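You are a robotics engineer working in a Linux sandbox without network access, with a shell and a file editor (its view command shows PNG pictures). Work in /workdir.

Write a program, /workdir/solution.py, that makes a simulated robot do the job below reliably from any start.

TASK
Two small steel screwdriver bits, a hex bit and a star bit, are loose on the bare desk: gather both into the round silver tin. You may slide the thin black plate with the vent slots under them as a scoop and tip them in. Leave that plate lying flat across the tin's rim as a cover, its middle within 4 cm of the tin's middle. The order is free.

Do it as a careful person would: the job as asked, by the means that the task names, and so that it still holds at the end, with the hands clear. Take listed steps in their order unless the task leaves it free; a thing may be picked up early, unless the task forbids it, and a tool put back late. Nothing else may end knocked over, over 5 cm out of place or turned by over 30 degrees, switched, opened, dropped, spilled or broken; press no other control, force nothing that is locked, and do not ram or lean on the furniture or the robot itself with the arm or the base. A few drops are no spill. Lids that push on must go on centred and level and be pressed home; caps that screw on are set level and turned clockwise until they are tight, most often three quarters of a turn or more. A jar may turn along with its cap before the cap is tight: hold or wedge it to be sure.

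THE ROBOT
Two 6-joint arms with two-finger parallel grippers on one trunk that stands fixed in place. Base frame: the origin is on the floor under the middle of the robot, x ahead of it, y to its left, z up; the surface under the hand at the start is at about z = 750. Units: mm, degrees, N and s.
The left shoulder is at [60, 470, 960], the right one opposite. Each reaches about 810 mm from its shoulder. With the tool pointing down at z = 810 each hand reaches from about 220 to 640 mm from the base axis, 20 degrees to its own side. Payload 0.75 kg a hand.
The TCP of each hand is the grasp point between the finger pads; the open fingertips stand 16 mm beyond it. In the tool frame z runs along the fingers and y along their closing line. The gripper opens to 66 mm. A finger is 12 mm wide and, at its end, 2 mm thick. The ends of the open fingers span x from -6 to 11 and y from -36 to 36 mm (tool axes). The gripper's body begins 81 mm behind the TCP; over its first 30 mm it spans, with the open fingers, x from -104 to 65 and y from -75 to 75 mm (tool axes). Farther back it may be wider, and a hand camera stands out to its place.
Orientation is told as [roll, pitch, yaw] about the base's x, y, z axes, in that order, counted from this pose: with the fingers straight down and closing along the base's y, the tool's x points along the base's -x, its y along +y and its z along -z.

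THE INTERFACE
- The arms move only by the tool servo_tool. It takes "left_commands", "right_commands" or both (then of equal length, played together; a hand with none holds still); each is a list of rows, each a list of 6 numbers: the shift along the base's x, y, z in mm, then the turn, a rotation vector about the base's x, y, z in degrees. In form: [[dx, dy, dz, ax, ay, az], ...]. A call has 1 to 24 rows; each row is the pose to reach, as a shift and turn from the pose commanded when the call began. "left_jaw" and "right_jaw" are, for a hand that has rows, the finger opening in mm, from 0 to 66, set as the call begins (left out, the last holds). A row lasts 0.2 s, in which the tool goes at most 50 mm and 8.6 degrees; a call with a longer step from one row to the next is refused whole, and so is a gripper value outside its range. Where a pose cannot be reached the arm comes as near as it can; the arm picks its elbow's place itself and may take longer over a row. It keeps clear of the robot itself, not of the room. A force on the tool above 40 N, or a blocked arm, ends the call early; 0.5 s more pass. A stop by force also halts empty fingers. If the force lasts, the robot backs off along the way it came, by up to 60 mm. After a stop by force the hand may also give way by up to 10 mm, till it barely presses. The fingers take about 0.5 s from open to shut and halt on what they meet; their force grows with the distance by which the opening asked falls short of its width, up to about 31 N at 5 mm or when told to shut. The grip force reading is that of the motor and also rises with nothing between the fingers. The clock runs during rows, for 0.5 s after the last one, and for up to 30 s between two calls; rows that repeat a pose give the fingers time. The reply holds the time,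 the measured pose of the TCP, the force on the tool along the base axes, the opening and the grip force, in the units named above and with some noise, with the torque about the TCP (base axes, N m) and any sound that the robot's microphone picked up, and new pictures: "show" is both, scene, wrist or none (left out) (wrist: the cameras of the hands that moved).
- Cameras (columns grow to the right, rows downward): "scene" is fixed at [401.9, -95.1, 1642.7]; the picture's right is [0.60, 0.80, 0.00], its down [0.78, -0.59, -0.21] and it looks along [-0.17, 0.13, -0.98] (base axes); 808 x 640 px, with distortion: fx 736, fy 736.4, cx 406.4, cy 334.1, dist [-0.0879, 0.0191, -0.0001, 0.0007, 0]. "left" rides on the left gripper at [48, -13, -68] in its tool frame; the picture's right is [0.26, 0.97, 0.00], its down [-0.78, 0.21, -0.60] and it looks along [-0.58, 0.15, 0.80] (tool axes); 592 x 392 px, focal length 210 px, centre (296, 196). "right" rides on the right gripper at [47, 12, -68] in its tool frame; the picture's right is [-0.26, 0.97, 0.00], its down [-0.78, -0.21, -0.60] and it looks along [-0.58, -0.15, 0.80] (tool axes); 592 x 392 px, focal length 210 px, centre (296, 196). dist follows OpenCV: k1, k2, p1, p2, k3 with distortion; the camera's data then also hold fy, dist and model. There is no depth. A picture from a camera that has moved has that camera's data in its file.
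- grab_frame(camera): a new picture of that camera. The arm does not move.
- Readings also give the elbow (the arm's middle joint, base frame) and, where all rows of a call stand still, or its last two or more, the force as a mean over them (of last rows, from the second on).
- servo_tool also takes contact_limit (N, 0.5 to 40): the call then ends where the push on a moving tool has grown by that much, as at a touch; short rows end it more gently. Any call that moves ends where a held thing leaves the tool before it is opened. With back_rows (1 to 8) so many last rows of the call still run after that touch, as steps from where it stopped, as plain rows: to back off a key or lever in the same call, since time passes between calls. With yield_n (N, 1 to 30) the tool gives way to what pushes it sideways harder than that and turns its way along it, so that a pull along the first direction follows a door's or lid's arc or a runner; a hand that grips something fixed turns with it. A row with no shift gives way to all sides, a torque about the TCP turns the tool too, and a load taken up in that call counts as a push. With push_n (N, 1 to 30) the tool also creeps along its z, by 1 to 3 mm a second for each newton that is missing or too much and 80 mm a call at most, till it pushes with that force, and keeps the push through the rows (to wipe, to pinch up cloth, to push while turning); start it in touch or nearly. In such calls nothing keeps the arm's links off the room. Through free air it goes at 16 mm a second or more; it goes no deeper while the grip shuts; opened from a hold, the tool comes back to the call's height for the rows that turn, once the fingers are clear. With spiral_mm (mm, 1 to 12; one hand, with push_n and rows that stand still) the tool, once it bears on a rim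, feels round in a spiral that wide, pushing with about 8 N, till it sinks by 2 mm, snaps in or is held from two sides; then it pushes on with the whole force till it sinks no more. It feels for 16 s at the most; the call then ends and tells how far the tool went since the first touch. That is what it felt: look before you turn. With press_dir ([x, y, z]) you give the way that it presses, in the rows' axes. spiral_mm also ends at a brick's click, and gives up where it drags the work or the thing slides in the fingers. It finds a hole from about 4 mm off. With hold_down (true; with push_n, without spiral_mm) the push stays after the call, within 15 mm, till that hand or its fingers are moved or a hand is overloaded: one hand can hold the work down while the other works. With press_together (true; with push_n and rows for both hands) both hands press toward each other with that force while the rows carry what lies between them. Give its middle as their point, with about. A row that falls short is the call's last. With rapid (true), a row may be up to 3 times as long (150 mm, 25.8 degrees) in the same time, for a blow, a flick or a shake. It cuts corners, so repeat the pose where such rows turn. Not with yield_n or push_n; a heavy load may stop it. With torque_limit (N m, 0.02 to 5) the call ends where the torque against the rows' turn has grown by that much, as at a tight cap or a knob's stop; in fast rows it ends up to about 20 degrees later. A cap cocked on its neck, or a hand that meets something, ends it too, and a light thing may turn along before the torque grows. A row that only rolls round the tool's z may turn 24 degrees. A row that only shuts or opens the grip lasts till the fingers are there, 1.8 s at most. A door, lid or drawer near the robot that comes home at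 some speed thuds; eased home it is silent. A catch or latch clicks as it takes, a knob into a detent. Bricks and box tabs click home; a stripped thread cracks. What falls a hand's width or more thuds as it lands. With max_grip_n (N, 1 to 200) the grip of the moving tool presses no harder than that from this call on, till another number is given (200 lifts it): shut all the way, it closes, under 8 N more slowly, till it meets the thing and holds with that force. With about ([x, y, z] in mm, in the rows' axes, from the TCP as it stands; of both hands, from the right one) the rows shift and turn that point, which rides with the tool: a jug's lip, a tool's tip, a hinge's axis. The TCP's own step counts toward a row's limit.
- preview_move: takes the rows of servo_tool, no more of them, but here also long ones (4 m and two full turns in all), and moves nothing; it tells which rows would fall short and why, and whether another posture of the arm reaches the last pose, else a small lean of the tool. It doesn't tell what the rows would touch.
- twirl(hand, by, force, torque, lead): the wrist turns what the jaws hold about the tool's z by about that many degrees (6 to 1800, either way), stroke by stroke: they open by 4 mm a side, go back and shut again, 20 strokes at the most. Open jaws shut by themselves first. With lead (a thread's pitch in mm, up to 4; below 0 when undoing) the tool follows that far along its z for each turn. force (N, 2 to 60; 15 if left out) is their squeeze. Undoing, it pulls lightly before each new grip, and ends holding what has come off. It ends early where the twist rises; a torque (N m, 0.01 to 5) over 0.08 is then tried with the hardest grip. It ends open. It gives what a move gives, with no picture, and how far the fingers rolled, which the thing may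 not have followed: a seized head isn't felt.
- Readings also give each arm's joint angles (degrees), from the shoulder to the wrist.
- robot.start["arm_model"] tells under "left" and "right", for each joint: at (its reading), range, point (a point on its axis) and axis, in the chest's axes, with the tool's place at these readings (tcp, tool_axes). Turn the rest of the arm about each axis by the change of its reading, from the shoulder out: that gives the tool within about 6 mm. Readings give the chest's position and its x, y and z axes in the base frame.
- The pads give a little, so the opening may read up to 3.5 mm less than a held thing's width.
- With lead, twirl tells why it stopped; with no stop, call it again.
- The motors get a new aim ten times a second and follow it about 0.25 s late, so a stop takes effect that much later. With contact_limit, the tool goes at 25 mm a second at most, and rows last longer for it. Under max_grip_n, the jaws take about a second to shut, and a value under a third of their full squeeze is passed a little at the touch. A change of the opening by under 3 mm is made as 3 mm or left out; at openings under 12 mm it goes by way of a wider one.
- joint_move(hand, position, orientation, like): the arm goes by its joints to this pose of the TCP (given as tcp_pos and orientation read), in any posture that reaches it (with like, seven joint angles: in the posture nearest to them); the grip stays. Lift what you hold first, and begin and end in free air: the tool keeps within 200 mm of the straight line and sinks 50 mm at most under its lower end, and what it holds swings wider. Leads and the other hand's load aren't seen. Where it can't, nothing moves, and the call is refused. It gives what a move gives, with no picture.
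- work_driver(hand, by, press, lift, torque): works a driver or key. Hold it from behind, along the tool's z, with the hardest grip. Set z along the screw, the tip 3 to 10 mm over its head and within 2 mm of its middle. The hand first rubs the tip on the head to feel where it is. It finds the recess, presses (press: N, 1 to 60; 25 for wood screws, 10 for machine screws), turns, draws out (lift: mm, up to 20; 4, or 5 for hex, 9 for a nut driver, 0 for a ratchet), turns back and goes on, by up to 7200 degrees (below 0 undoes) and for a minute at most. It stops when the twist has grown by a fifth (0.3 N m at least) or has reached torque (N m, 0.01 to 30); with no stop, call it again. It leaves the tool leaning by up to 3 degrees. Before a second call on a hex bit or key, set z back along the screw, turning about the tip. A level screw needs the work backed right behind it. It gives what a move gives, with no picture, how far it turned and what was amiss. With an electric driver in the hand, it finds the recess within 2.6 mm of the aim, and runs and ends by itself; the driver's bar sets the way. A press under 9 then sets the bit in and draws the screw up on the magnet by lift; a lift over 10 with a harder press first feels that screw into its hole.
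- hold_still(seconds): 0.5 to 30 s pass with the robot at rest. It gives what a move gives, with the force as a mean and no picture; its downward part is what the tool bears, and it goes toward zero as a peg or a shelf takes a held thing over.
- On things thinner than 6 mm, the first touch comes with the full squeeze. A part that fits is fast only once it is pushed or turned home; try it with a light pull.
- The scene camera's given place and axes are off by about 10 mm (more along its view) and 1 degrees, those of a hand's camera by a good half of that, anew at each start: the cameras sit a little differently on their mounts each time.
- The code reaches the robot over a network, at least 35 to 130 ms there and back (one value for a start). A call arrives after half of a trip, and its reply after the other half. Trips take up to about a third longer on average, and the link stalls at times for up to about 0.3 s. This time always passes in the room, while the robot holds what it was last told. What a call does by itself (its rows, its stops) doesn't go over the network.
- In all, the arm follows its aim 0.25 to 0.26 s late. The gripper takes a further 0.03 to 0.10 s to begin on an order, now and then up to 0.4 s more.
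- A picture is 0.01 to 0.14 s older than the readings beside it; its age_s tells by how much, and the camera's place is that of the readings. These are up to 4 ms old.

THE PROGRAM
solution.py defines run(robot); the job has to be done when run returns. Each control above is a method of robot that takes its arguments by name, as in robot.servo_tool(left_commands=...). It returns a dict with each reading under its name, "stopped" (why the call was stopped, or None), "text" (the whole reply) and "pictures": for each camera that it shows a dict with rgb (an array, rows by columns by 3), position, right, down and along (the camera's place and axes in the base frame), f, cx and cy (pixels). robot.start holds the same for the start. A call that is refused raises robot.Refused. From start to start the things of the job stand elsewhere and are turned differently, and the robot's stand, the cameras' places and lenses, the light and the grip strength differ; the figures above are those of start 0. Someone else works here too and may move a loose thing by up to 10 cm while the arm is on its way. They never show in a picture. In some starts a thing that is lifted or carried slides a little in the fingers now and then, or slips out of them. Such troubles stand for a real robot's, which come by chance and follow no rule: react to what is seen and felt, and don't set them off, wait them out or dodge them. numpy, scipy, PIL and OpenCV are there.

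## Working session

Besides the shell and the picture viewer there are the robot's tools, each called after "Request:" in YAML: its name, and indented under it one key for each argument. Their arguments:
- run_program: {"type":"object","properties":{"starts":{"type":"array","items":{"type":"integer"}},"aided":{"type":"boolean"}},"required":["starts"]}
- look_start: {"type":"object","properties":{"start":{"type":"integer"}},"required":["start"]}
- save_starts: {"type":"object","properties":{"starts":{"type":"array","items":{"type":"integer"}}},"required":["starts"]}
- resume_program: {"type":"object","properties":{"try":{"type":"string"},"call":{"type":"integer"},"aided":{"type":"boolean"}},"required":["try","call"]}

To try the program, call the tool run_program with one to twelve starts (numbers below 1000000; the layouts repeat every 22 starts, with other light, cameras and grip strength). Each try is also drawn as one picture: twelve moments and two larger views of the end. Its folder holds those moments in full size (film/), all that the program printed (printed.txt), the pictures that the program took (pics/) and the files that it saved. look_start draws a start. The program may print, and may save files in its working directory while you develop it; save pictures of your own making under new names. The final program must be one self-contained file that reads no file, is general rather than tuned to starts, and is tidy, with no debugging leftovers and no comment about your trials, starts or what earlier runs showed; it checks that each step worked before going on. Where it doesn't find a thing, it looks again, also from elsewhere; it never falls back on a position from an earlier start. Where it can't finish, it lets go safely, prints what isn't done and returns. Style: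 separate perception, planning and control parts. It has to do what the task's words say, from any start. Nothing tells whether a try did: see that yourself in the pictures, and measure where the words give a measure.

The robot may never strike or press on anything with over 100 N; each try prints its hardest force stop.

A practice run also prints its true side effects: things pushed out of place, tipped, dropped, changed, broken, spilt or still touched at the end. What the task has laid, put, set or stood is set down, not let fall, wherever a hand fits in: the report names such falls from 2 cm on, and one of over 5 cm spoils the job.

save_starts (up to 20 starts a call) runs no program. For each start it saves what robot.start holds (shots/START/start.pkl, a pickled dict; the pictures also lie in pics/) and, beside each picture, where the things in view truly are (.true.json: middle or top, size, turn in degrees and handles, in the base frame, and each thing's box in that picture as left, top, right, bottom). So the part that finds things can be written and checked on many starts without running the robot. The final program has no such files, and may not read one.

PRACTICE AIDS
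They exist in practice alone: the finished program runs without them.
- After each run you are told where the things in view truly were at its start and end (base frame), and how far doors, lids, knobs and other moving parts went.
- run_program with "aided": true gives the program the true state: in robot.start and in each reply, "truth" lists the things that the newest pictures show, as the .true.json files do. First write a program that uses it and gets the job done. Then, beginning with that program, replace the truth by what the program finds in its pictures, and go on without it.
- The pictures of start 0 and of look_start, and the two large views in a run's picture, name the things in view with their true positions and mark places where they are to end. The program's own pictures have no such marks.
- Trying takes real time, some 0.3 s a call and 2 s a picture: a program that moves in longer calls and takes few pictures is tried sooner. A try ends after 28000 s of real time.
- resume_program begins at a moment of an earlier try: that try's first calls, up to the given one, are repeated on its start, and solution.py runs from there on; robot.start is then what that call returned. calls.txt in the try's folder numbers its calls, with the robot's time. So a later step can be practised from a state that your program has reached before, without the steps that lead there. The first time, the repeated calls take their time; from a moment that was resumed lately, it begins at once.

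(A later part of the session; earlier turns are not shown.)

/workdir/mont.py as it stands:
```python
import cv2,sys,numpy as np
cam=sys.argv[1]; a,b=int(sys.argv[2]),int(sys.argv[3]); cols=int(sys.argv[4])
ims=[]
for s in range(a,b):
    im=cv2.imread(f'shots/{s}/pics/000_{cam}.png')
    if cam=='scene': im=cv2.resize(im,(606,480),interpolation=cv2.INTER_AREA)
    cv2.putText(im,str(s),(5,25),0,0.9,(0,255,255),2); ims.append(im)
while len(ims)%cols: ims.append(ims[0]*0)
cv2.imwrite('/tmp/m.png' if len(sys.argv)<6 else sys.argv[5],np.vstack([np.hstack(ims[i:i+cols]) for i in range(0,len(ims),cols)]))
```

View /tmp/m1.png

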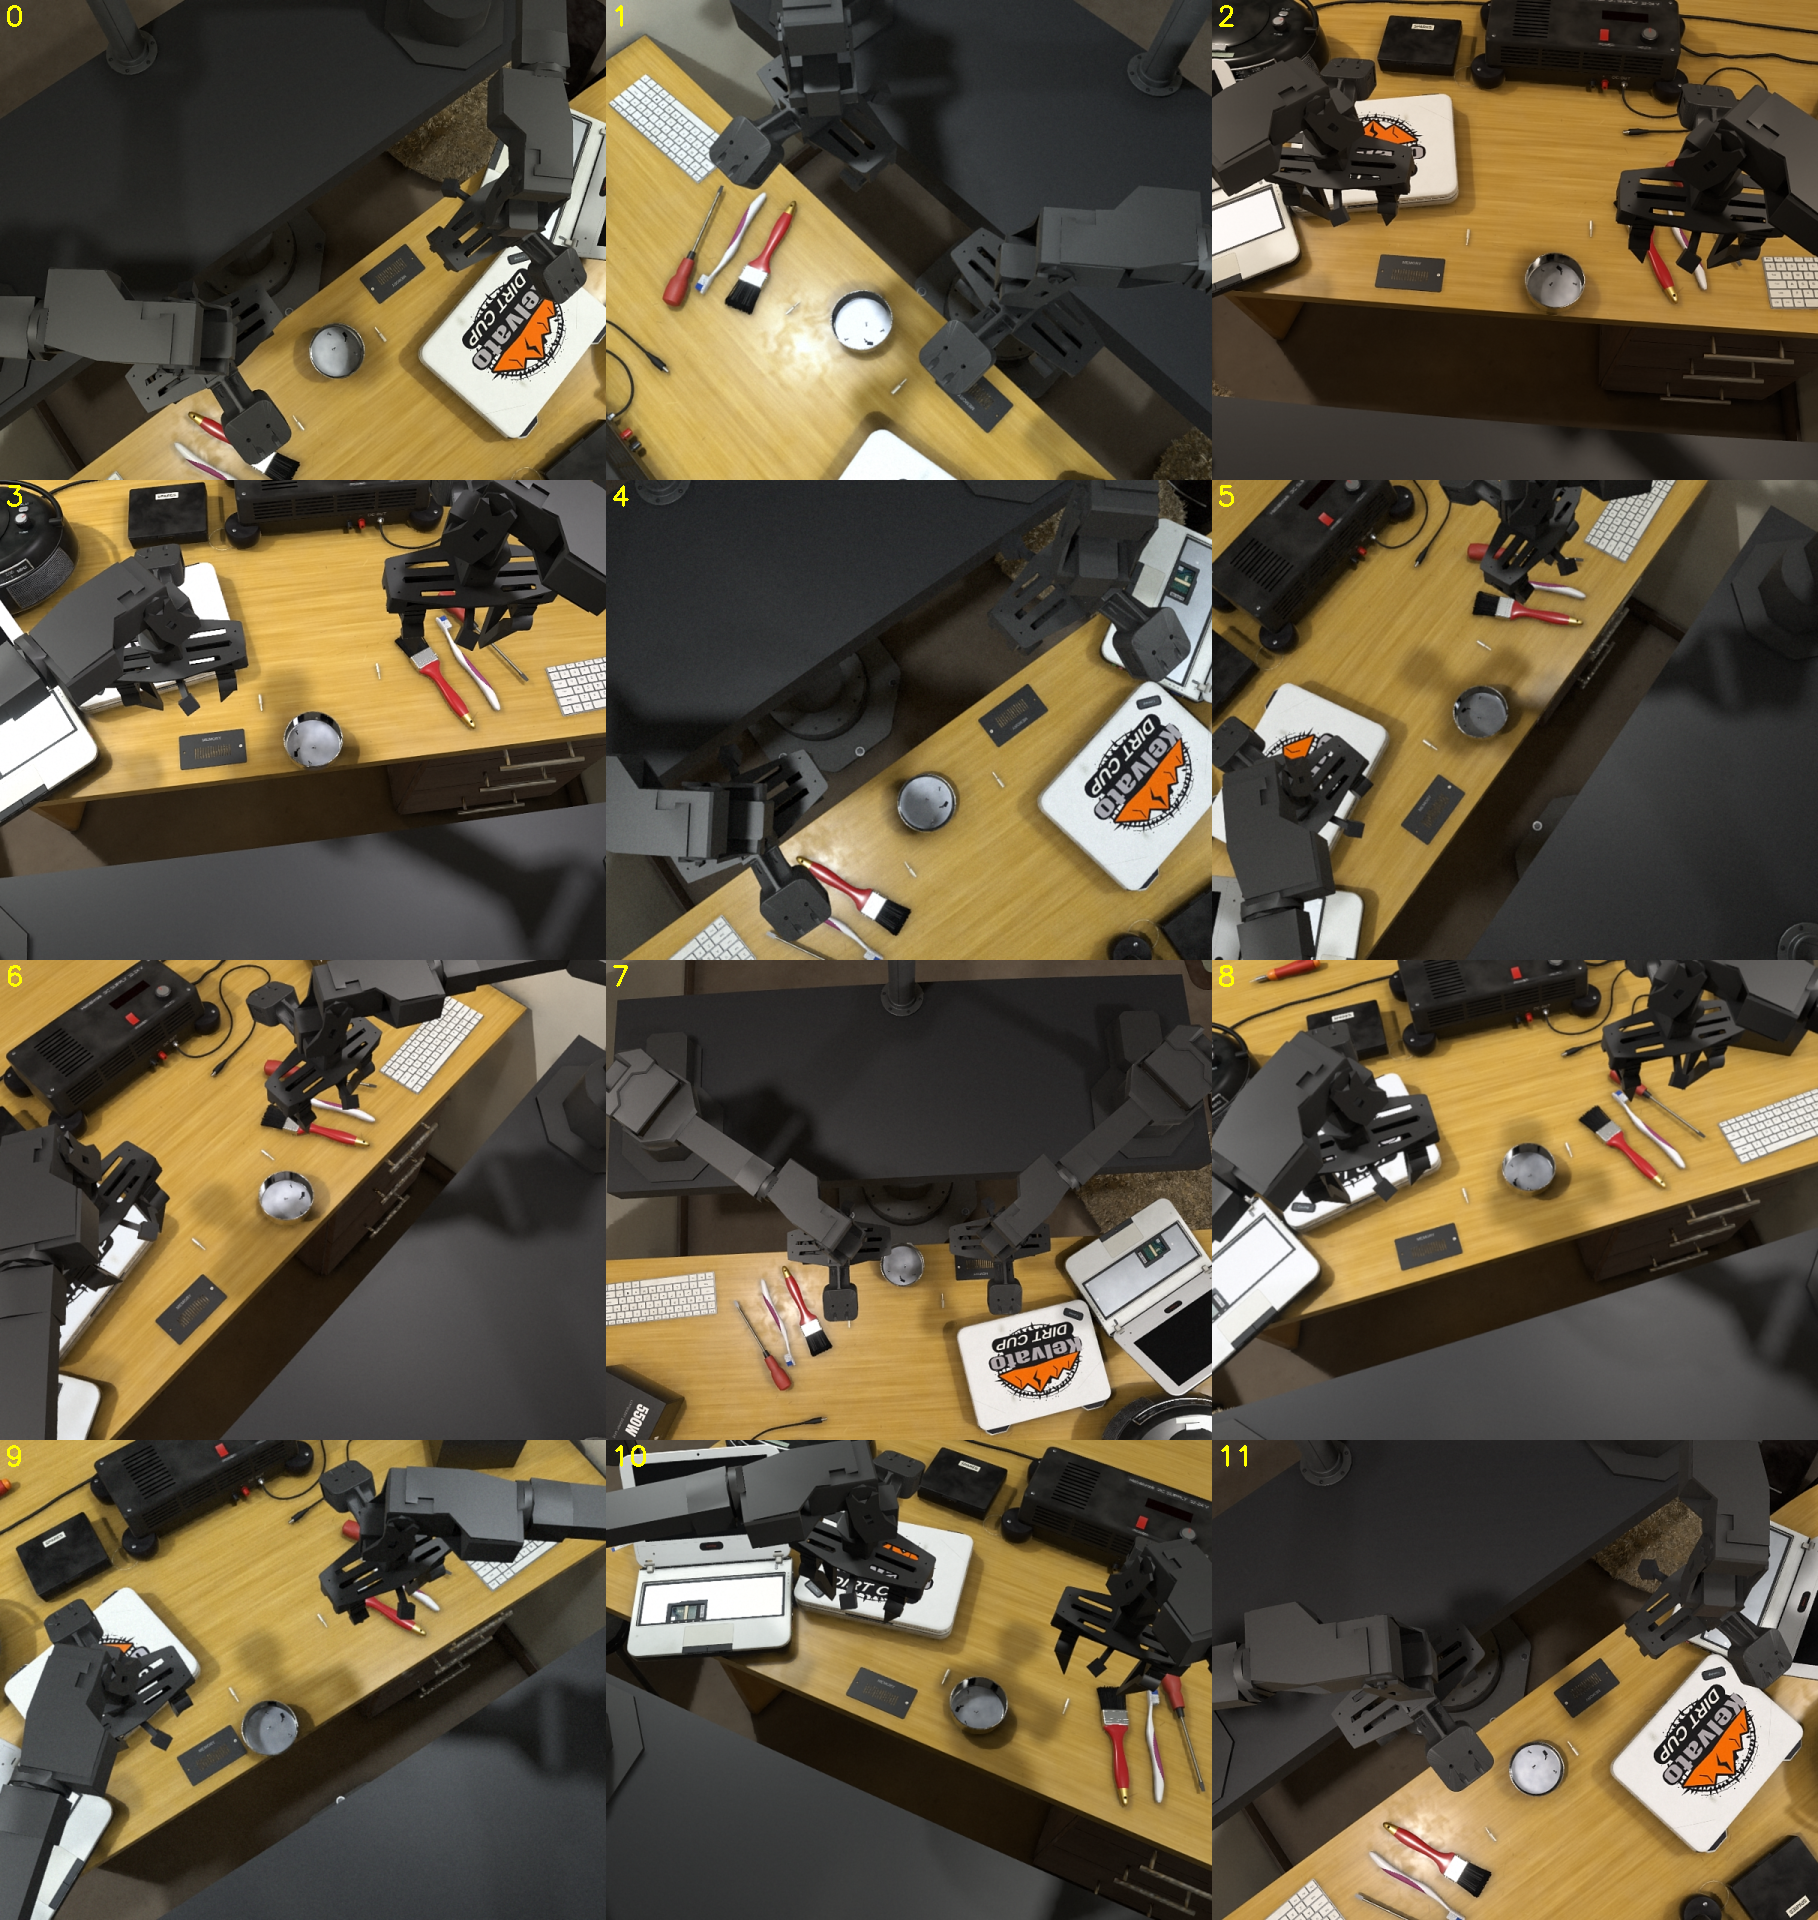

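View /tmp/m2.png

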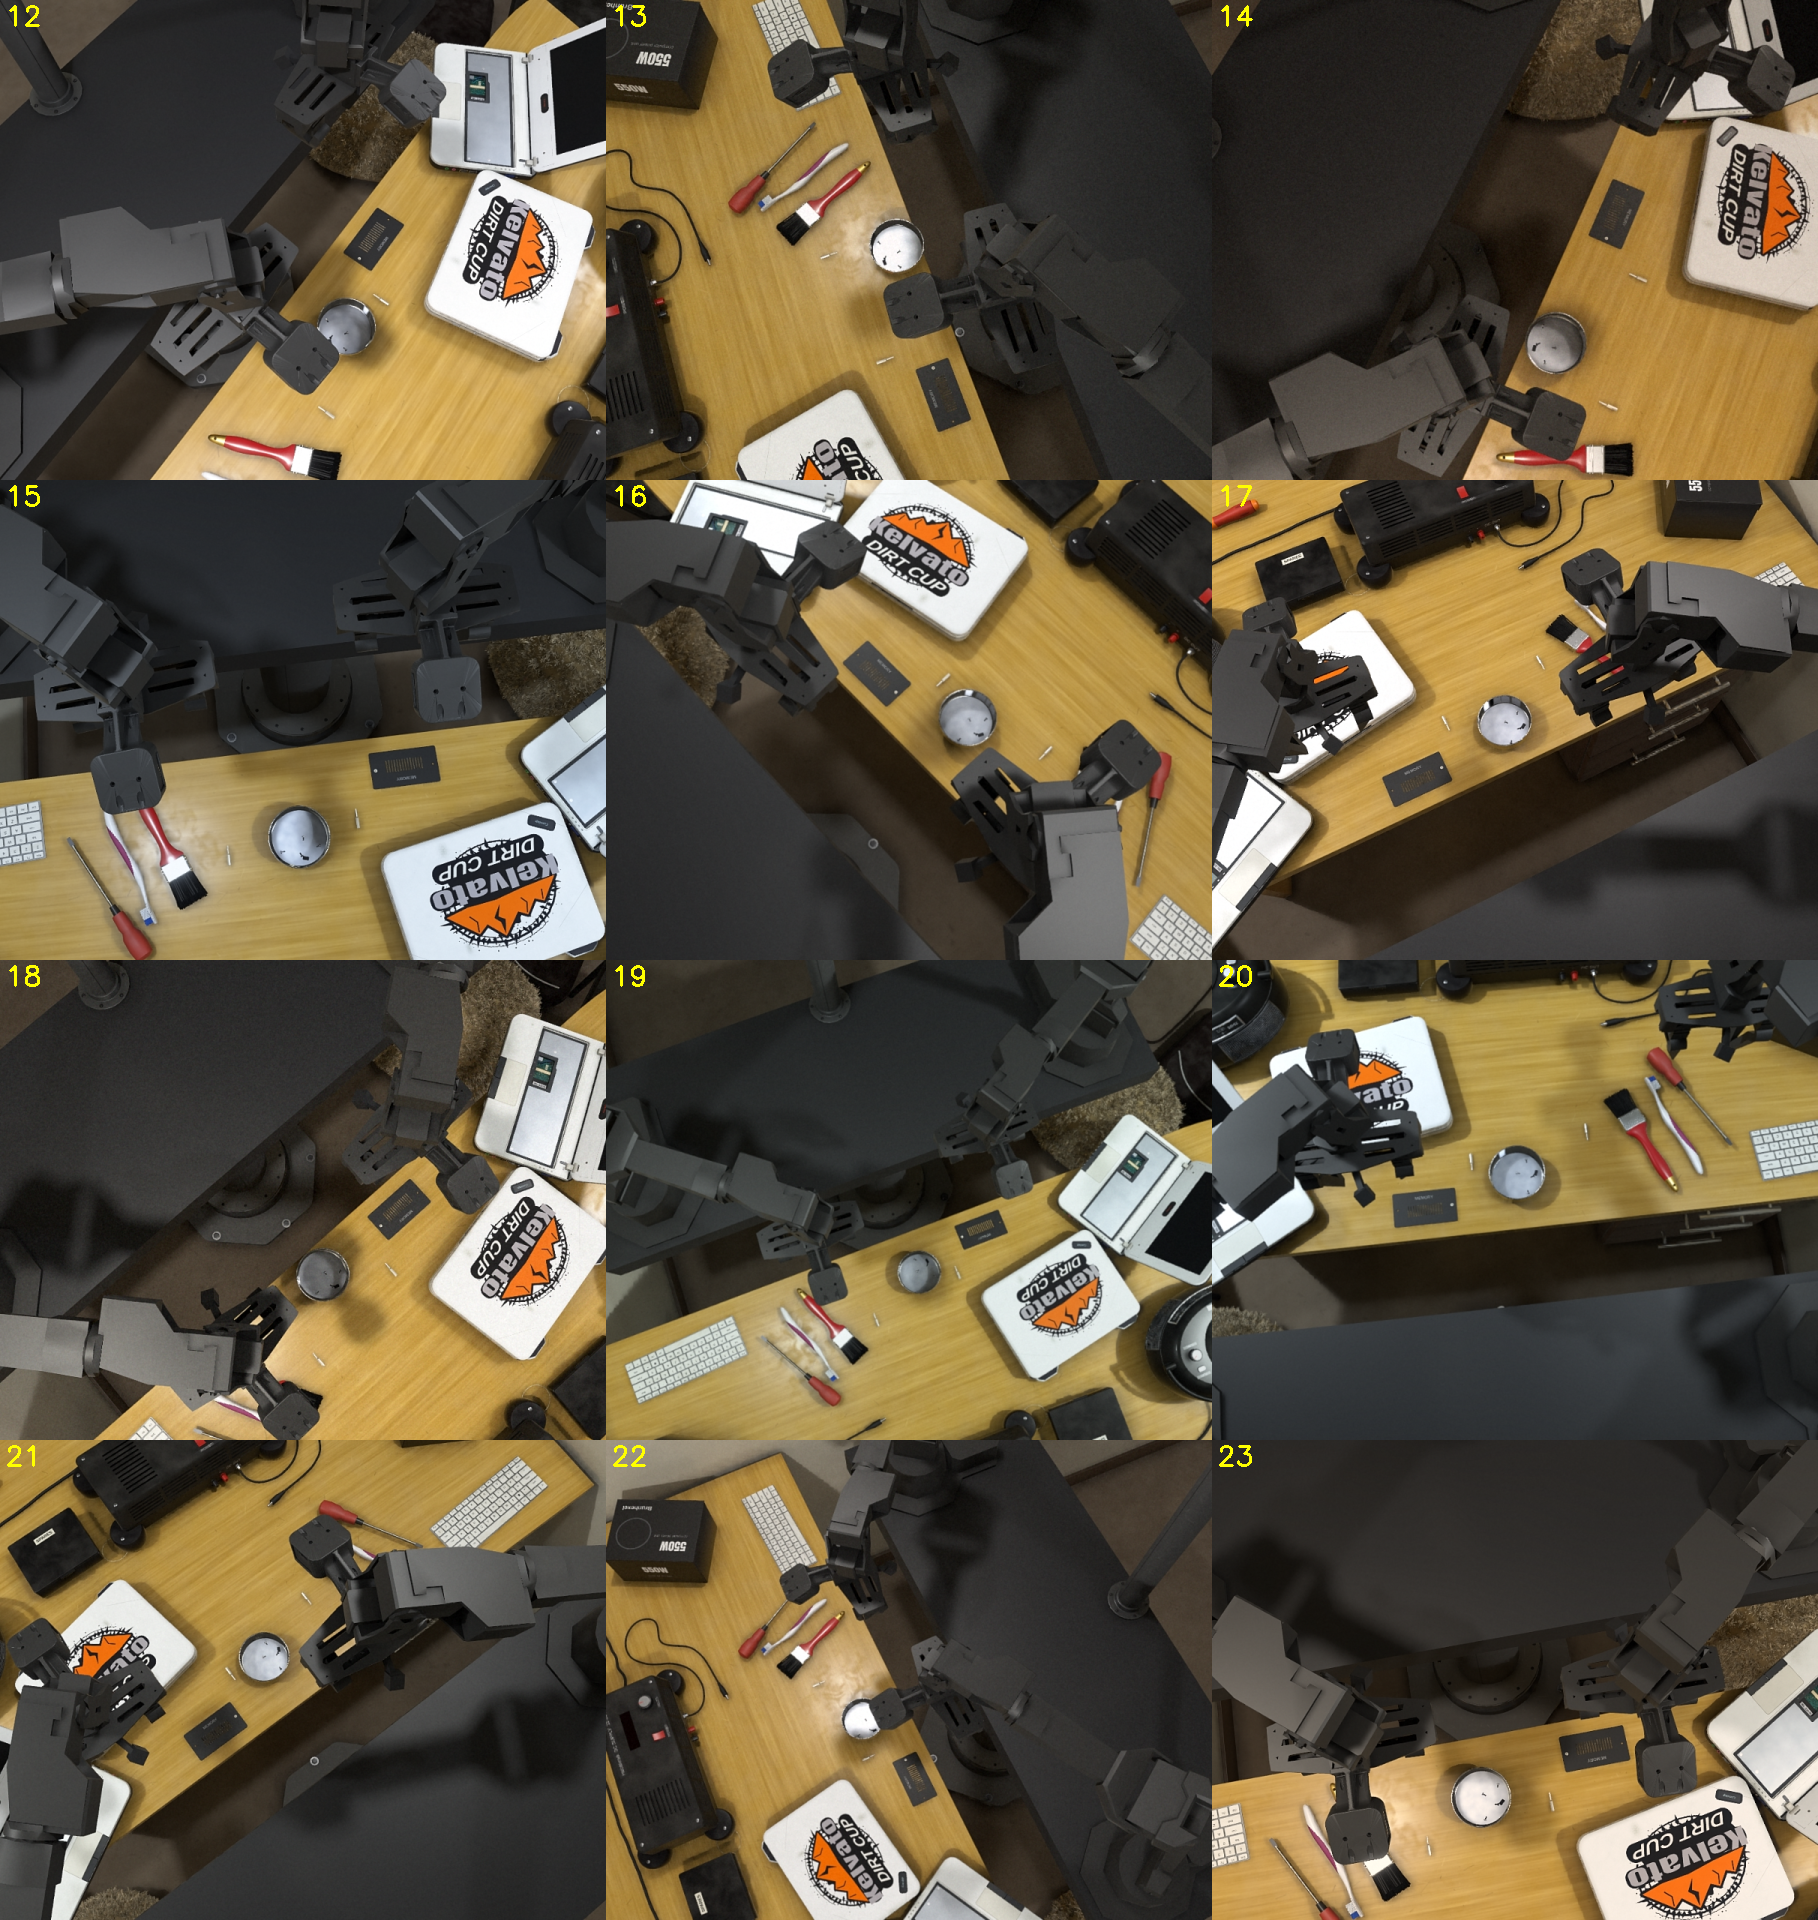

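```bash
cd /workdir; python3 -c "
import cv2,json,numpy as np
rows=[]
for s in [0,3,13,15,20,23]:
    im=cv2.imread(f'shots/{s}/pics/000_scene.png')
    T={t['name']:t for t in json.load(open(f'shots/{s}/pics/000_scene.true.json'))['things']}
    r=[]
    for n,h in [('memory cover',60),('screw tin',50),('hex bit',20),('star bit',20)]:
        b=T[n]['box'];c=((b[0]+b[2])/2,(b[1]+b[3])/2)
        r.append(cv2.resize(cv2.getRectSubPix(im,(2*h,2*h),c),(260,260),interpolation=cv2.INTER_CUBIC))
    rows.append(np.vstack(r))
cv2.imwrite('/tmp/m.png',np.hstack(rows))
"; python3 mont.py left 0 4 2 /tmp/m1.png; python3 mont.py right 0 4 2 /tmp/m2.png; python3 -c "
import cv2,numpy as np
cv2.imwrite('/tmp/m1.png',np.vstack([cv2.imread('/tmp/m1.png'),cv2.imread('/tmp/m2.png')[:392]]))"
```

```text
(no output)
```

View /tmp/m.png

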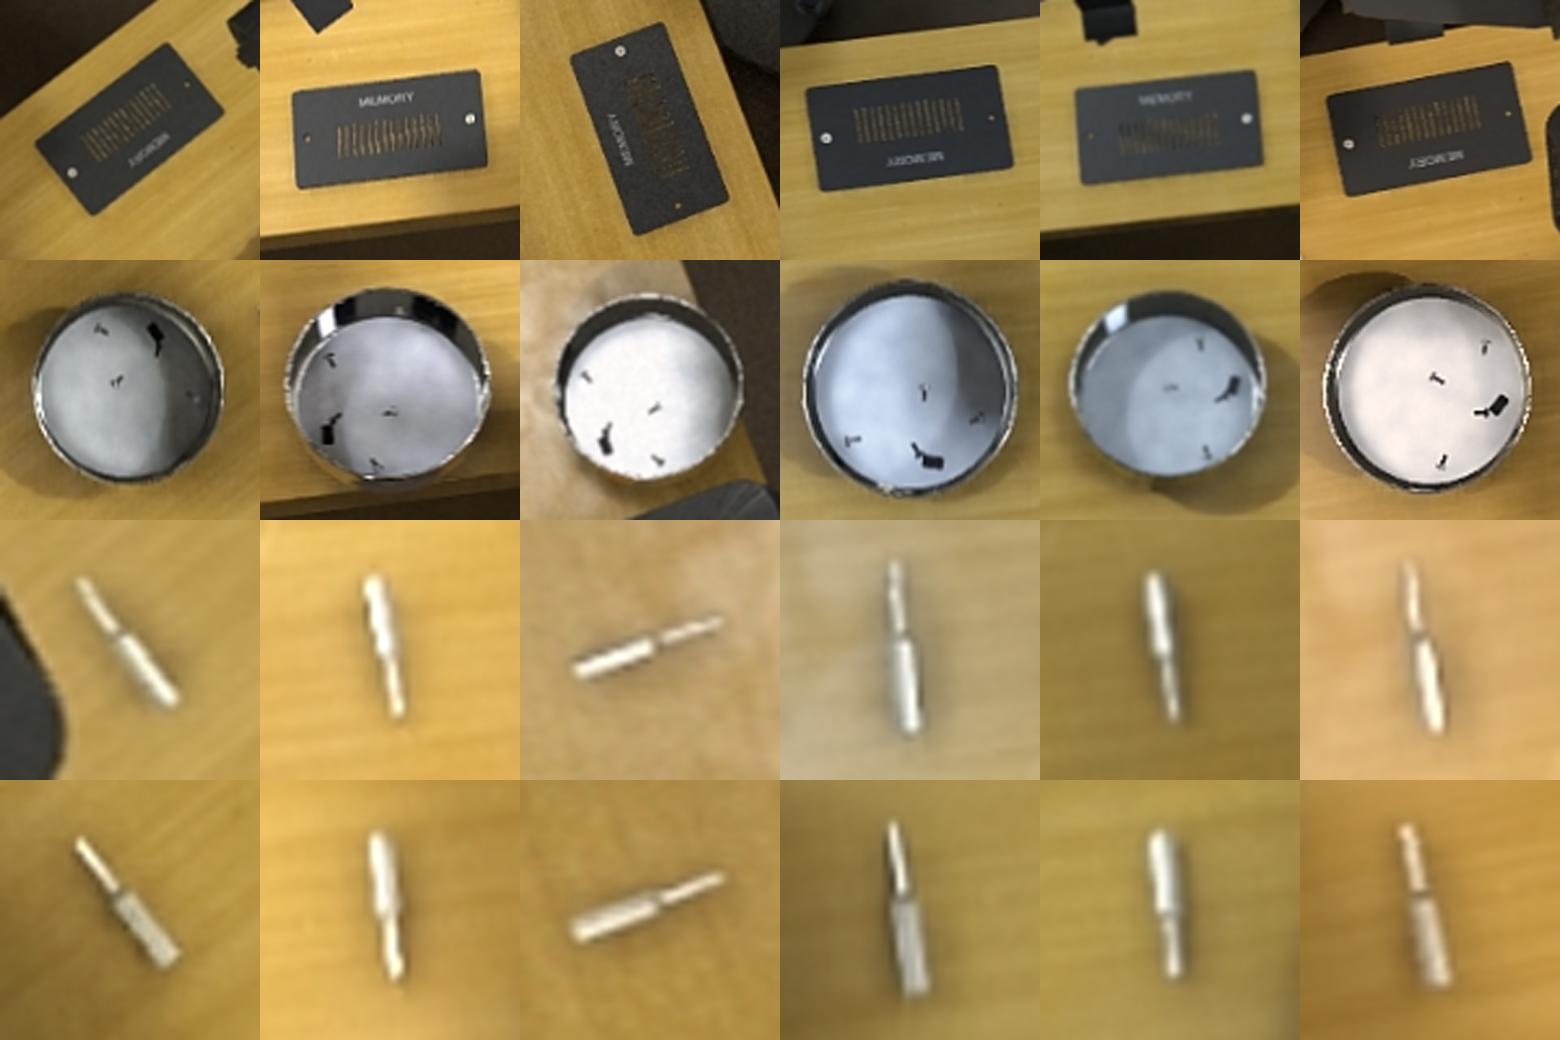

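View /tmp/m1.png

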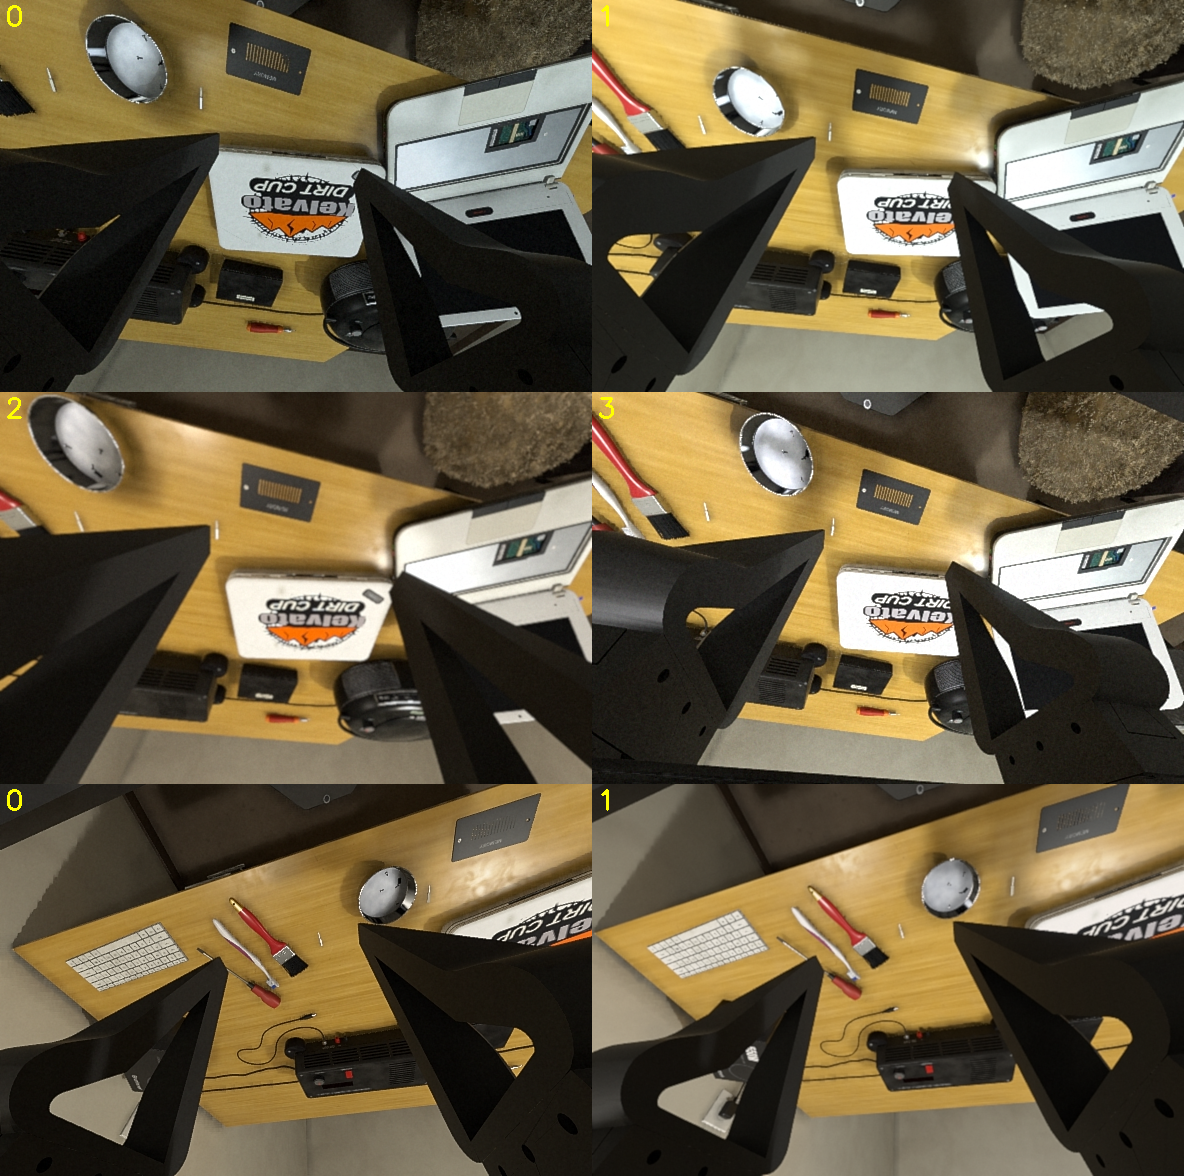

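```bash
cd /workdir; cat > cams.py <<'E'
import pickle,numpy as np
from scipy.spatial.transform import Rotation as Ro
np.set_printoptions(precision=2,suppress=True,linewidth=200)
R0=np.diag([-1.,1,-1])
for s in range(0,40,2):
    st=pickle.load(open(f'shots/{s}/start.pkl','rb'))
    o=[]
    for h in ['left','right']:
        R=Ro.from_euler('xyz',st[h+'_orientation'],degrees=True).as_matrix()@R0
        p=st['pictures'][h]
        o.append(f"{R.T@(p['position']-st[h+'_tcp_pos'])} {R.T@p['along']} f{p['f']} {p['rgb'].shape[:2]} {'dist' in p}")
    p=st['pictures']['scene']
    print(s,*o,p['f'],p['rgb'].shape[:2],p.get('model'))
E
python3 cams.py
```

```text
0 [ 46.92 -12.8  -68.83] [-0.58  0.15  0.8 ] f210.4 (392, 592) False [ 47.97  12.79 -67.8 ] [-0.58 -0.15  0.8 ] f210.4 (392, 592) False 736.0 (640, 808) radial
2 [ 48.18 -12.7  -68.48] [-0.58  0.15  0.8 ] f210.4 (392, 592) False [ 46.73  12.89 -67.97] [-0.58 -0.15  0.8 ] f210.4 (392, 592) False 809.6 (640, 808) radial
4 [ 47.5 -12.  -68.4] [-0.58  0.15  0.8 ] f210.4 (392, 592) False [ 48.07  12.27 -67.82] [-0.58 -0.15  0.8 ] f210.4 (392, 592) False 760.2 (640, 808) radial
6 [ 47.3  -11.72 -68.77] [-0.58  0.15  0.8 ] f210.4 (392, 592) False [ 47.87  11.47 -67.81] [-0.58 -0.15  0.8 ] f210.4 (392, 592) False 780.7 (640, 808) radial
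8 [ 46.95 -12.58 -68.39] [-0.58  0.15  0.8 ] f210.4 (392, 592) False [ 48.17  12.71 -67.77] [-0.58 -0.15  0.8 ] f210.4 (392, 592) False 747.8 (640, 808) radial
10 [ 46.7  -13.2  -68.51] [-0.58  0.15  0.8 ] f210.4 (392, 592) False [ 47.77  13.21 -67.79] [-0.58 -0.15  0.8 ] f210.4 (392, 592) False 809.6 (640, 808) radial
12 [ 47.14 -12.34 -68.71] [-0.58  0.15  0.8 ] f210.4 (392, 592) False [ 48.15  12.28 -67.6 ] [-0.58 -0.15  0.8 ] f210.4 (392, 592) False 761.6 (640, 808) radial
14 [ 46.76 -12.48 -68.69] [-0.58  0.15  0.8 ] f210.4 (392, 592) False [ 48.03  12.89 -67.86] [-0.58 -0.15  0.8 ] f210.4 (392, 592) False 809.6 (640, 808) radial
16 [ 46.74 -12.24 -68.71] [-0.58  0.15  0.8 ] f210.4 (392, 592) False [ 48.25  12.11 -67.75] [-0.58 -0.15  0.8 ] f210.4 (392, 592) False 809.6 (640, 808) radial
18 [ 46.85 -13.05 -68.44] [-0.58  0.15  0.8 ] f210.4 (392, 592) False [ 48.29  12.68 -67.63] [-0.58 -0.15  0.8 ] f210.4 (392, 592) False 707.4 (640, 808) radial
20 [ 47.98 -13.26 -68.63] [-0.58  0.15  0.8 ] f210.4 (392, 592) False [ 46.89  12.95 -67.46] [-0.58 -0.15  0.8 ] f210.4 (392, 592) False 778.1 (640, 808) radial
22 [ 47.96 -11.85 -68.62] [-0.58  0.15  0.8 ] f210.4 (392, 592) False [ 47.39  11.69 -67.72] [-0.58 -0.15  0.8 ] f210.4 (392, 592) False 809.6 (640, 808) radial
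24 [ 47.96 -12.96 -68.61] [-0.58  0.15  0.8 ] f210.4 (392, 592) False [ 46.57  12.71 -67.69] [-0.58 -0.15  0.8 ] f210.4 (392, 592) False 809.6 (640, 808) radial
26 [ 48.09 -12.81 -68.09] [-0.58  0.15  0.8 ] f210.4 (392, 592) False [ 46.93  12.77 -67.69] [-0.58 -0.15  0.8 ] f210.4 (392, 592) False 809.6 (640, 808) radial
28 [ 48.3  -12.52 -68.17] [-0.58  0.15  0.8 ] f210.4 (392, 592) False [ 47.09  12.27 -67.85] [-0.58 -0.15  0.8 ] f210.4 (392, 592) False 799.1 (640, 808) radial
30 [ 46.95 -13.28 -68.49] [-0.58  0.15  0.8 ] f210.4 (392, 592) False [ 48.07  13.21 -67.58] [-0.58 -0.15  0.8 ] f210.4 (392, 592) False 809.6 (640, 808) radial
32 [ 48.3  -12.6  -68.29] [-0.58  0.15  0.8 ] f210.4 (392, 592) False [ 46.91  12.49 -68.05] [-0.58 -0.15  0.8 ] f210.4 (392, 592) False 702.8 (640, 808) radial
34 [ 47.5  -11.56 -68.53] [-0.58  0.15  0.8 ] f210.4 (392, 592) False [ 47.53  11.98 -67.58] [-0.58 -0.15  0.8 ] f210.4 (392, 592) False 776.5 (640, 808) radial
36 [ 47.13 -13.29 -68.37] [-0.58  0.15  0.8 ] f210.4 (392, 592) False [ 47.65  13.07 -67.82] [-0.58 -0.15  0.8 ] f210.4 (392, 592) False 760.7 (640, 808) radial
38 [ 48.46 -12.35 -68.62] [-0.58  0.15  0.8 ] f210.4 (392, 592) False [ 47.05  11.99 -67.68] [-0.58 -0.15  0.8 ] f210.4 (392, 592) False 809.6 (640, 808) radial
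```

```bash
mkdir -p /workdir/dev; cd /workdir; cat > dev/xlib.py <<'E'
import numpy as np, pickle, cv2
from scipy.spatial.transform import Rotation as Ro
np.set_printoptions(precision=1,suppress=True,linewidth=200)
R0=np.diag([-1.,1,-1])
def RPY(o): return Ro.from_euler('xyz',o,degrees=True).as_matrix()@R0
def rv(R): return Ro.from_matrix(R).as_rotvec(degrees=True)
def RV(v): return Ro.from_rotvec(v,degrees=True).as_matrix()
def tool(yaw,pitch=0,roll=0): return RV([0,0,yaw])@RV([0,pitch,0])@RV([roll,0,0])@R0
LOG=[]
def save(): pickle.dump(LOG,open('log.pkl','wb'))
class Arm:
    def __init__(s,robot,h):
        s.r=robot;s.h=h;s.last=robot.start;s.cp=s.p.copy();s.cR=s.R.copy()
    @property
    def p(s): return np.array(s.last[s.h+'_tcp_pos'],float)
    @property
    def R(s): return RPY(s.last[s.h+'_orientation'])
    def call(s,rows,tag='',jaw=None,**k):
        a={s.h+'_commands':[[float(x) for x in r] for r in rows]}
        if jaw is not None: a[s.h+'_jaw']=jaw
        s.last=o=s.r.servo_tool(**a,**k)
        s.cp=s.cp+np.array(rows[-1][:3]);s.cR=RV(rows[-1][3:])@s.cR
        h=s.h
        print(f"{len(LOG):3d} {tag:8s} t{o['time']:.1f} p{s.p} e{s.p-s.cp} eR{rv(s.R@s.cR.T)} F{np.array(o[h+'_wrist_force'])} T{o[h+'_ft_torque']} w{o[h+'_gripper_width']} g{o[h+'_grip_force']} {o['stopped'] or ''}")
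        LOG.append(dict(o,tag=tag,cp=s.cp.copy(),cR=s.cR.copy()))
        return o
    def go(s,p,R=None,v=30,w=7,hold=1,**k):
        R=s.cR if R is None else R
        d=np.r_[np.array(p)-s.cp,rv(R@s.cR.T)]
        n=int(max(1,np.ceil(max(np.linalg.norm(d[:3])/v,np.linalg.norm(d[3:])/w))))
        m=int(np.ceil(n/(24-hold)))
        for i in range(m):
            nn=int(np.ceil(n/m))
            o=s.call([d/m*(j+1)/nn for j in range(nn)]+[d/m]*hold,**k)
        return o
    def to(s,p,R,it=2,show=None,**k):
        s.go(p,R,**k)
        for i in range(it):
            s.go(s.cp+np.array(p)-s.p,R@s.R.T@s.cR,tag='fix')
        if show: s.look()
    def look(s,cam=None,tag='look'):
        o=s.r.grab_frame(camera=cam or s.h); LOG.append(dict(s.last,pictures=o['pictures'],truth=o.get('truth'),tag=tag)); print(len(LOG)-1,'picture',cam or s.h); return o
def truth(o,name):
    t=o['truth']
    if isinstance(t,dict): t=t.get('things',t)
    for x in t:
        if x['name']==name: return x
E
cat > dev/e1.py <<'E'
def run(robot):
    print(type(robot.start['truth']), str(robot.start['truth'])[:200])
    P=np.array(truth(robot.start,'memory cover')['centre'])
    L=Arm(robot,'left')
    try:
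        R=tool(-90)
        L.to([P[0],P[1],880],R,show=1)
        print(L.last['text'])
        o=L.look('scene'); print(o.keys()); print(o['text'][:300])
        L.to([P[0],P[1],830],R,show=1)
        for w in [40,20,0,66]:
            L.call([[0]*6]*3,jaw=w,tag='jaw'); L.look()
        L.to([P[0],P[1],800],R,show=1)
        for i in range(6):
            L.go(L.cp+[1,0,0],tag='x+1')
        for i in range(8):
            L.go(L.cp+[-1,0,0],tag='x-1')
        for i in range(6):
            L.go(L.cp+[0,0,-1],tag='z-1')
        for i in range(8):
            L.go(L.cp+[0,0,1],tag='z+1')
        R=tool(-90,-25)
        L.to([P[0],P[1],830],R,show=1)
        L.to([P[0],P[1],800],R,show=1)
        L.look('scene')
    finally: save()
E
cat dev/xlib.py dev/e1.py > solution.py
```

```text
(no output)
```

Request:
run_program:
  starts: [0]
  aided: true

```text
start 0: the program ran to its end; ended at 51 s after 58 calls; force stops 0; side effects: none; picture: runs/003_start0/film.png
truly, at the start (base frame, mm): hex bit middle [446.0, -140.0, 752.0], turned -90.0 degrees; screw tin middle [394.0, -24.0, 764.0], turned 93.0 degrees; star bit middle [416.0, 50.0, 752.0], turned -90.0 degrees; memory cover middle [350.0, 130.0, 751.0], turned -90.0 degrees; stickered netbook right touchpad button middle [459.0, 181.0, 775.0], slid to -0.0 (shut 0.0, open 1.0); stickered netbook left touchpad button middle [452.0, 221.0, 775.0], slid to -0.0 (shut 0.0, open 1.0); stickered netbook lid middle [548.0, 218.0, 782.0], turned to -0.0 degrees (shut 0.0, open 115.0); stickered netbook top cover middle [543.0, 217.0, 765.0], turned -80.0 degrees; stickered netbook middle [555.0, 219.0, 762.0], turned -80.0 degrees; rubber pad middle [381.0, 4.0, 753.0], turned 178.0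 degrees; plain netbook right touchpad button middle [304.0, 393.0, 775.0], slid to -0.0 (shut 0.0, open 1.0); plain netbook power button middle [478.0, 389.0, 776.0], slid to -0.0 (shut 0.0, open 1.0); dusting brush middle [418.0, -231.0, 756.0], turned 23.0 degrees; toothbrush middle [442.0, -283.0, 756.0], turned 21.0 degrees; plain netbook left touchpad button middle [285.0, 428.0, 775.0], slid to -0.0 (shut 0.0, open 1.0); plain netbook top cover middle [365.0, 449.0, 765.0], turned -61.0 degrees
truly, at the end (base frame, mm): hex bit middle [446.0, -140.0, 752.0], turned -90.0 degrees; screw tin middle [394.0, -24.0, 764.0], turned 93.0 degrees; star bit middle [416.0, 50.0, 752.0], turned -90.0 degrees; memory cover middle [350.0, 130.0, 751.0], turned -90.0 degrees; stickered netbook right touchpad button middle [459.0, 181.0, 775.0], slid to -0.0 (shut 0.0, open 1.0); rubber pad middle [381.0, 4.0, 753.0], turned 178.0 degrees; stickered netbook top cover middle [543.0, 217.0, 765.0], turned -80.0 degrees; stickered netbook middle [555.0, 219.0, 762.0], turned -80.0 degrees; stickered netbook lid middle [548.0, 218.0, 782.0], turned to -0.0 degrees (shut 0.0, open 115.0); plain netbook power button middle [478.0, 389.0, 776.0], slid to -0.0 (shut 0.0, open 1.0); plain netbook top cover middle [365.0, 449.0, 765.0], turned -61.0 degrees; plain netbook middle [370.0, 452.0, 761.0], turned -61.0 degrees; dusting brush middle [418.0, -231.0, 756.0], turned 23.0 degrees; toothbrush middle [442.0, -283.0, 756.0], turned 21.0 degrees; long flat screwdriver middle [484.0, -316.0, 763.0], turned 30.0 degrees; wire loop middle [738.0, 92.0, 752.0], turned -90.0 degrees
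truly, parts that move: stickered netbook right touchpad button slides from 0 (shut) to 1 (open) mm: -0 at the start, -0 to -0 on the way, -0 at the end; stickered netbook left touchpad button slides from 0 (shut) to 1 (open) mm: -0 at the start, -0 to -0 on the way, -0 at the end; stickered netbook lid turns from 0 (shut) to 115 (open) degrees: -0 at the start, -0 to -0 on the way, -0 at the end; plain netbook right touchpad button slides from 0 (shut) to 1 (open) mm: -0 at the start, -0 to -0 on the way, -0 at the end; plain netbook power button slides from 0 (shut) to 1 (open) mm: -0 at the start, -0 to -0 on the way, -0 at the end; plain netbook left touchpad button slides from 0 (shut) to 1 (open) mm: -0 at the start, -0 to -0 on the way, -0 at the end
  1.4] T[0.25, 0.28, 0.01] w65.7 g0.1 
 36 z-1      t33.1 p[346.9 131.7 792.1] e[-0.1  2.8  2. ] eR[-0.2  1.6  0.1] F[ 6.9 -7.   0.9] T[0.25, 0.31, 0.01] w65.7 g0.1 
 37 z-1      t34.1 p[346.8 131.6 792. ] e[-0.2  2.7  2.9] eR[-0.3  1.6  0.1] F[ 3.2 -3.4  3.8] T[0.27, 0.32, -0.01] w65.7 g0.0 
 38 z-1      t35.0 p[347.3 131.2 792. ] e[0.3 2.3 3.9] eR[-0.4  1.5  0.1] F[ 6.9 -6.4  3.2] T[0.28, 0.33, -0.01] w65.7 g0.1 
 39 z-1      t36.0 p[347.4 130.9 791.7] e[0.4 2.  4.6] eR[-0.5  1.4  0.1] F[ 3.  -3.8  4.1] T[0.31, 0.26, 0.03] w65.7 g0.1 
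 40 z-1      t37.0 p[347.2 130.6 791.3] e[0.2 1.7 5.2] eR[-0.6  1.3  0.1] F[ 1.7 -1.2  4.8] T[0.29, 0.31, 0.0] w65.7 g0.0 
 41 z+1      t37.9 p[347.  130.7 791.1] e[0.  1.8 4. ] eR[-0.6  1.3  0.1] F[0.4 0.7 3.4] T[0.07, 0.11, -0.03] w65.7 g0.1 
 42 z+1      t38.9 p[346.8 130.7 791. ] e[-0.2  1.8  2.9] eR[-0.5  1.4  0.1] F[ 0.2 -0.2  1.1] T[-0.2, -0.13, -0.01] w65.7 g0.0 
 43 z+1      t39.8 p[346.7 130.8 790.9] e[-0.3  1.9  1.8] eR[-0.5  1.4  0.1] F[ 2.3 -1.8 -0.7] T[-0.29, -0.16, -0.01] w65.7 g0.1 
 44 z+1      t40.8 p[346.3 130.9 790.9] e[-0.7  2.   0.8] eR[-0.4  1.5  0.1] F[ 2.5 -1.2 -1.3] T[-0.33, -0.2, 0.03] w65.7 g0.1 
 45 z+1      t41.8 p[345.8 131.6 790.9] e[-1.2  2.7 -0.2] eR[-0.2  1.6  0. ] F[-1.1  2.1 -1.2] T[-0.33, -0.24, -0.03] w65.7 g0.1 
 46 z+1      t42.7 p[345.5 132.  790.9] e[-1.5  3.1 -1.2] eR[-0.1  1.7  0. ] F[ 0.1  1.8 -1.9] T[-0.34, -0.25, 0.01] w65.7 g0.1 
 47 z+1      t43.7 p[345.1 132.2 790.9] e[-1.9  3.3 -2.2] eR[-0.1  1.8  0. ] F[ 1.7 -0.5 -2.2] T[-0.35, -0.23, -0.01] w65.7 g0.1 
 48 z+1      t44.6 p[344.3 133.1 790.9] e[-2.7  4.2 -3.2] eR[0.2 2.  0. ] F[ 1.  -0.2 -4.3] T[-0.32, -0.24, 0.05] w65.7 g0.0 
 49          t46.2 p[346.1 132.3 822.9] e[-3.9  2.3 -7.1] eR[ 0.7  2.8 -0.5] F[ 12.  -11.   -5.7] T[0.16, 0.32, -0.19] w65.7 g0.0 
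 50 fix      t47.1 p[351.5 131.3 830.7] e[-2.4  3.6 -6.4] eR[ 0.6  2.6 -0.6] F[13.1 -8.6 -6.9] T[0.06, 0.36, -0.15] w65.7 g0.1 
 51 fix      t48.1 p[350.8 129.8 830.6] e[-1.6  3.4 -5.8] eR[ 0.5  2.3 -0.7] F[11.9 -8.2 -5.1] T[0.1, 0.35, -0.2] w65.7 g0.1 
52 picture left
 53          t49.3 p[349.1 129.2 808.1] e[-0.9 -0.8  8.1] eR[-0.7  0.9 -0.8] F[ 3.1 -3.4  6. ] T[0.15, 0.32, -0.22] w65.7 g0.1 
 54 fix      t50.3 p[352.1 130.9 801.1] e[1.2 0.1 9.2] eR[-0.8  0.7 -0.6] F[ 4.5 -1.9  4.2] T[0.03, 0.4, -0.1] w65.7 g0.0 
 55 fix      t51.2 p[350.1 130.3 798.7] e[1.3 0.4 7.9] eR[-0.8  0.6 -0.6] F[ 5.5 -1.8  5.9] T[0.14, 0.31, -0.26] w65.7 g0.1 
56 picture left
57 picture scene
```

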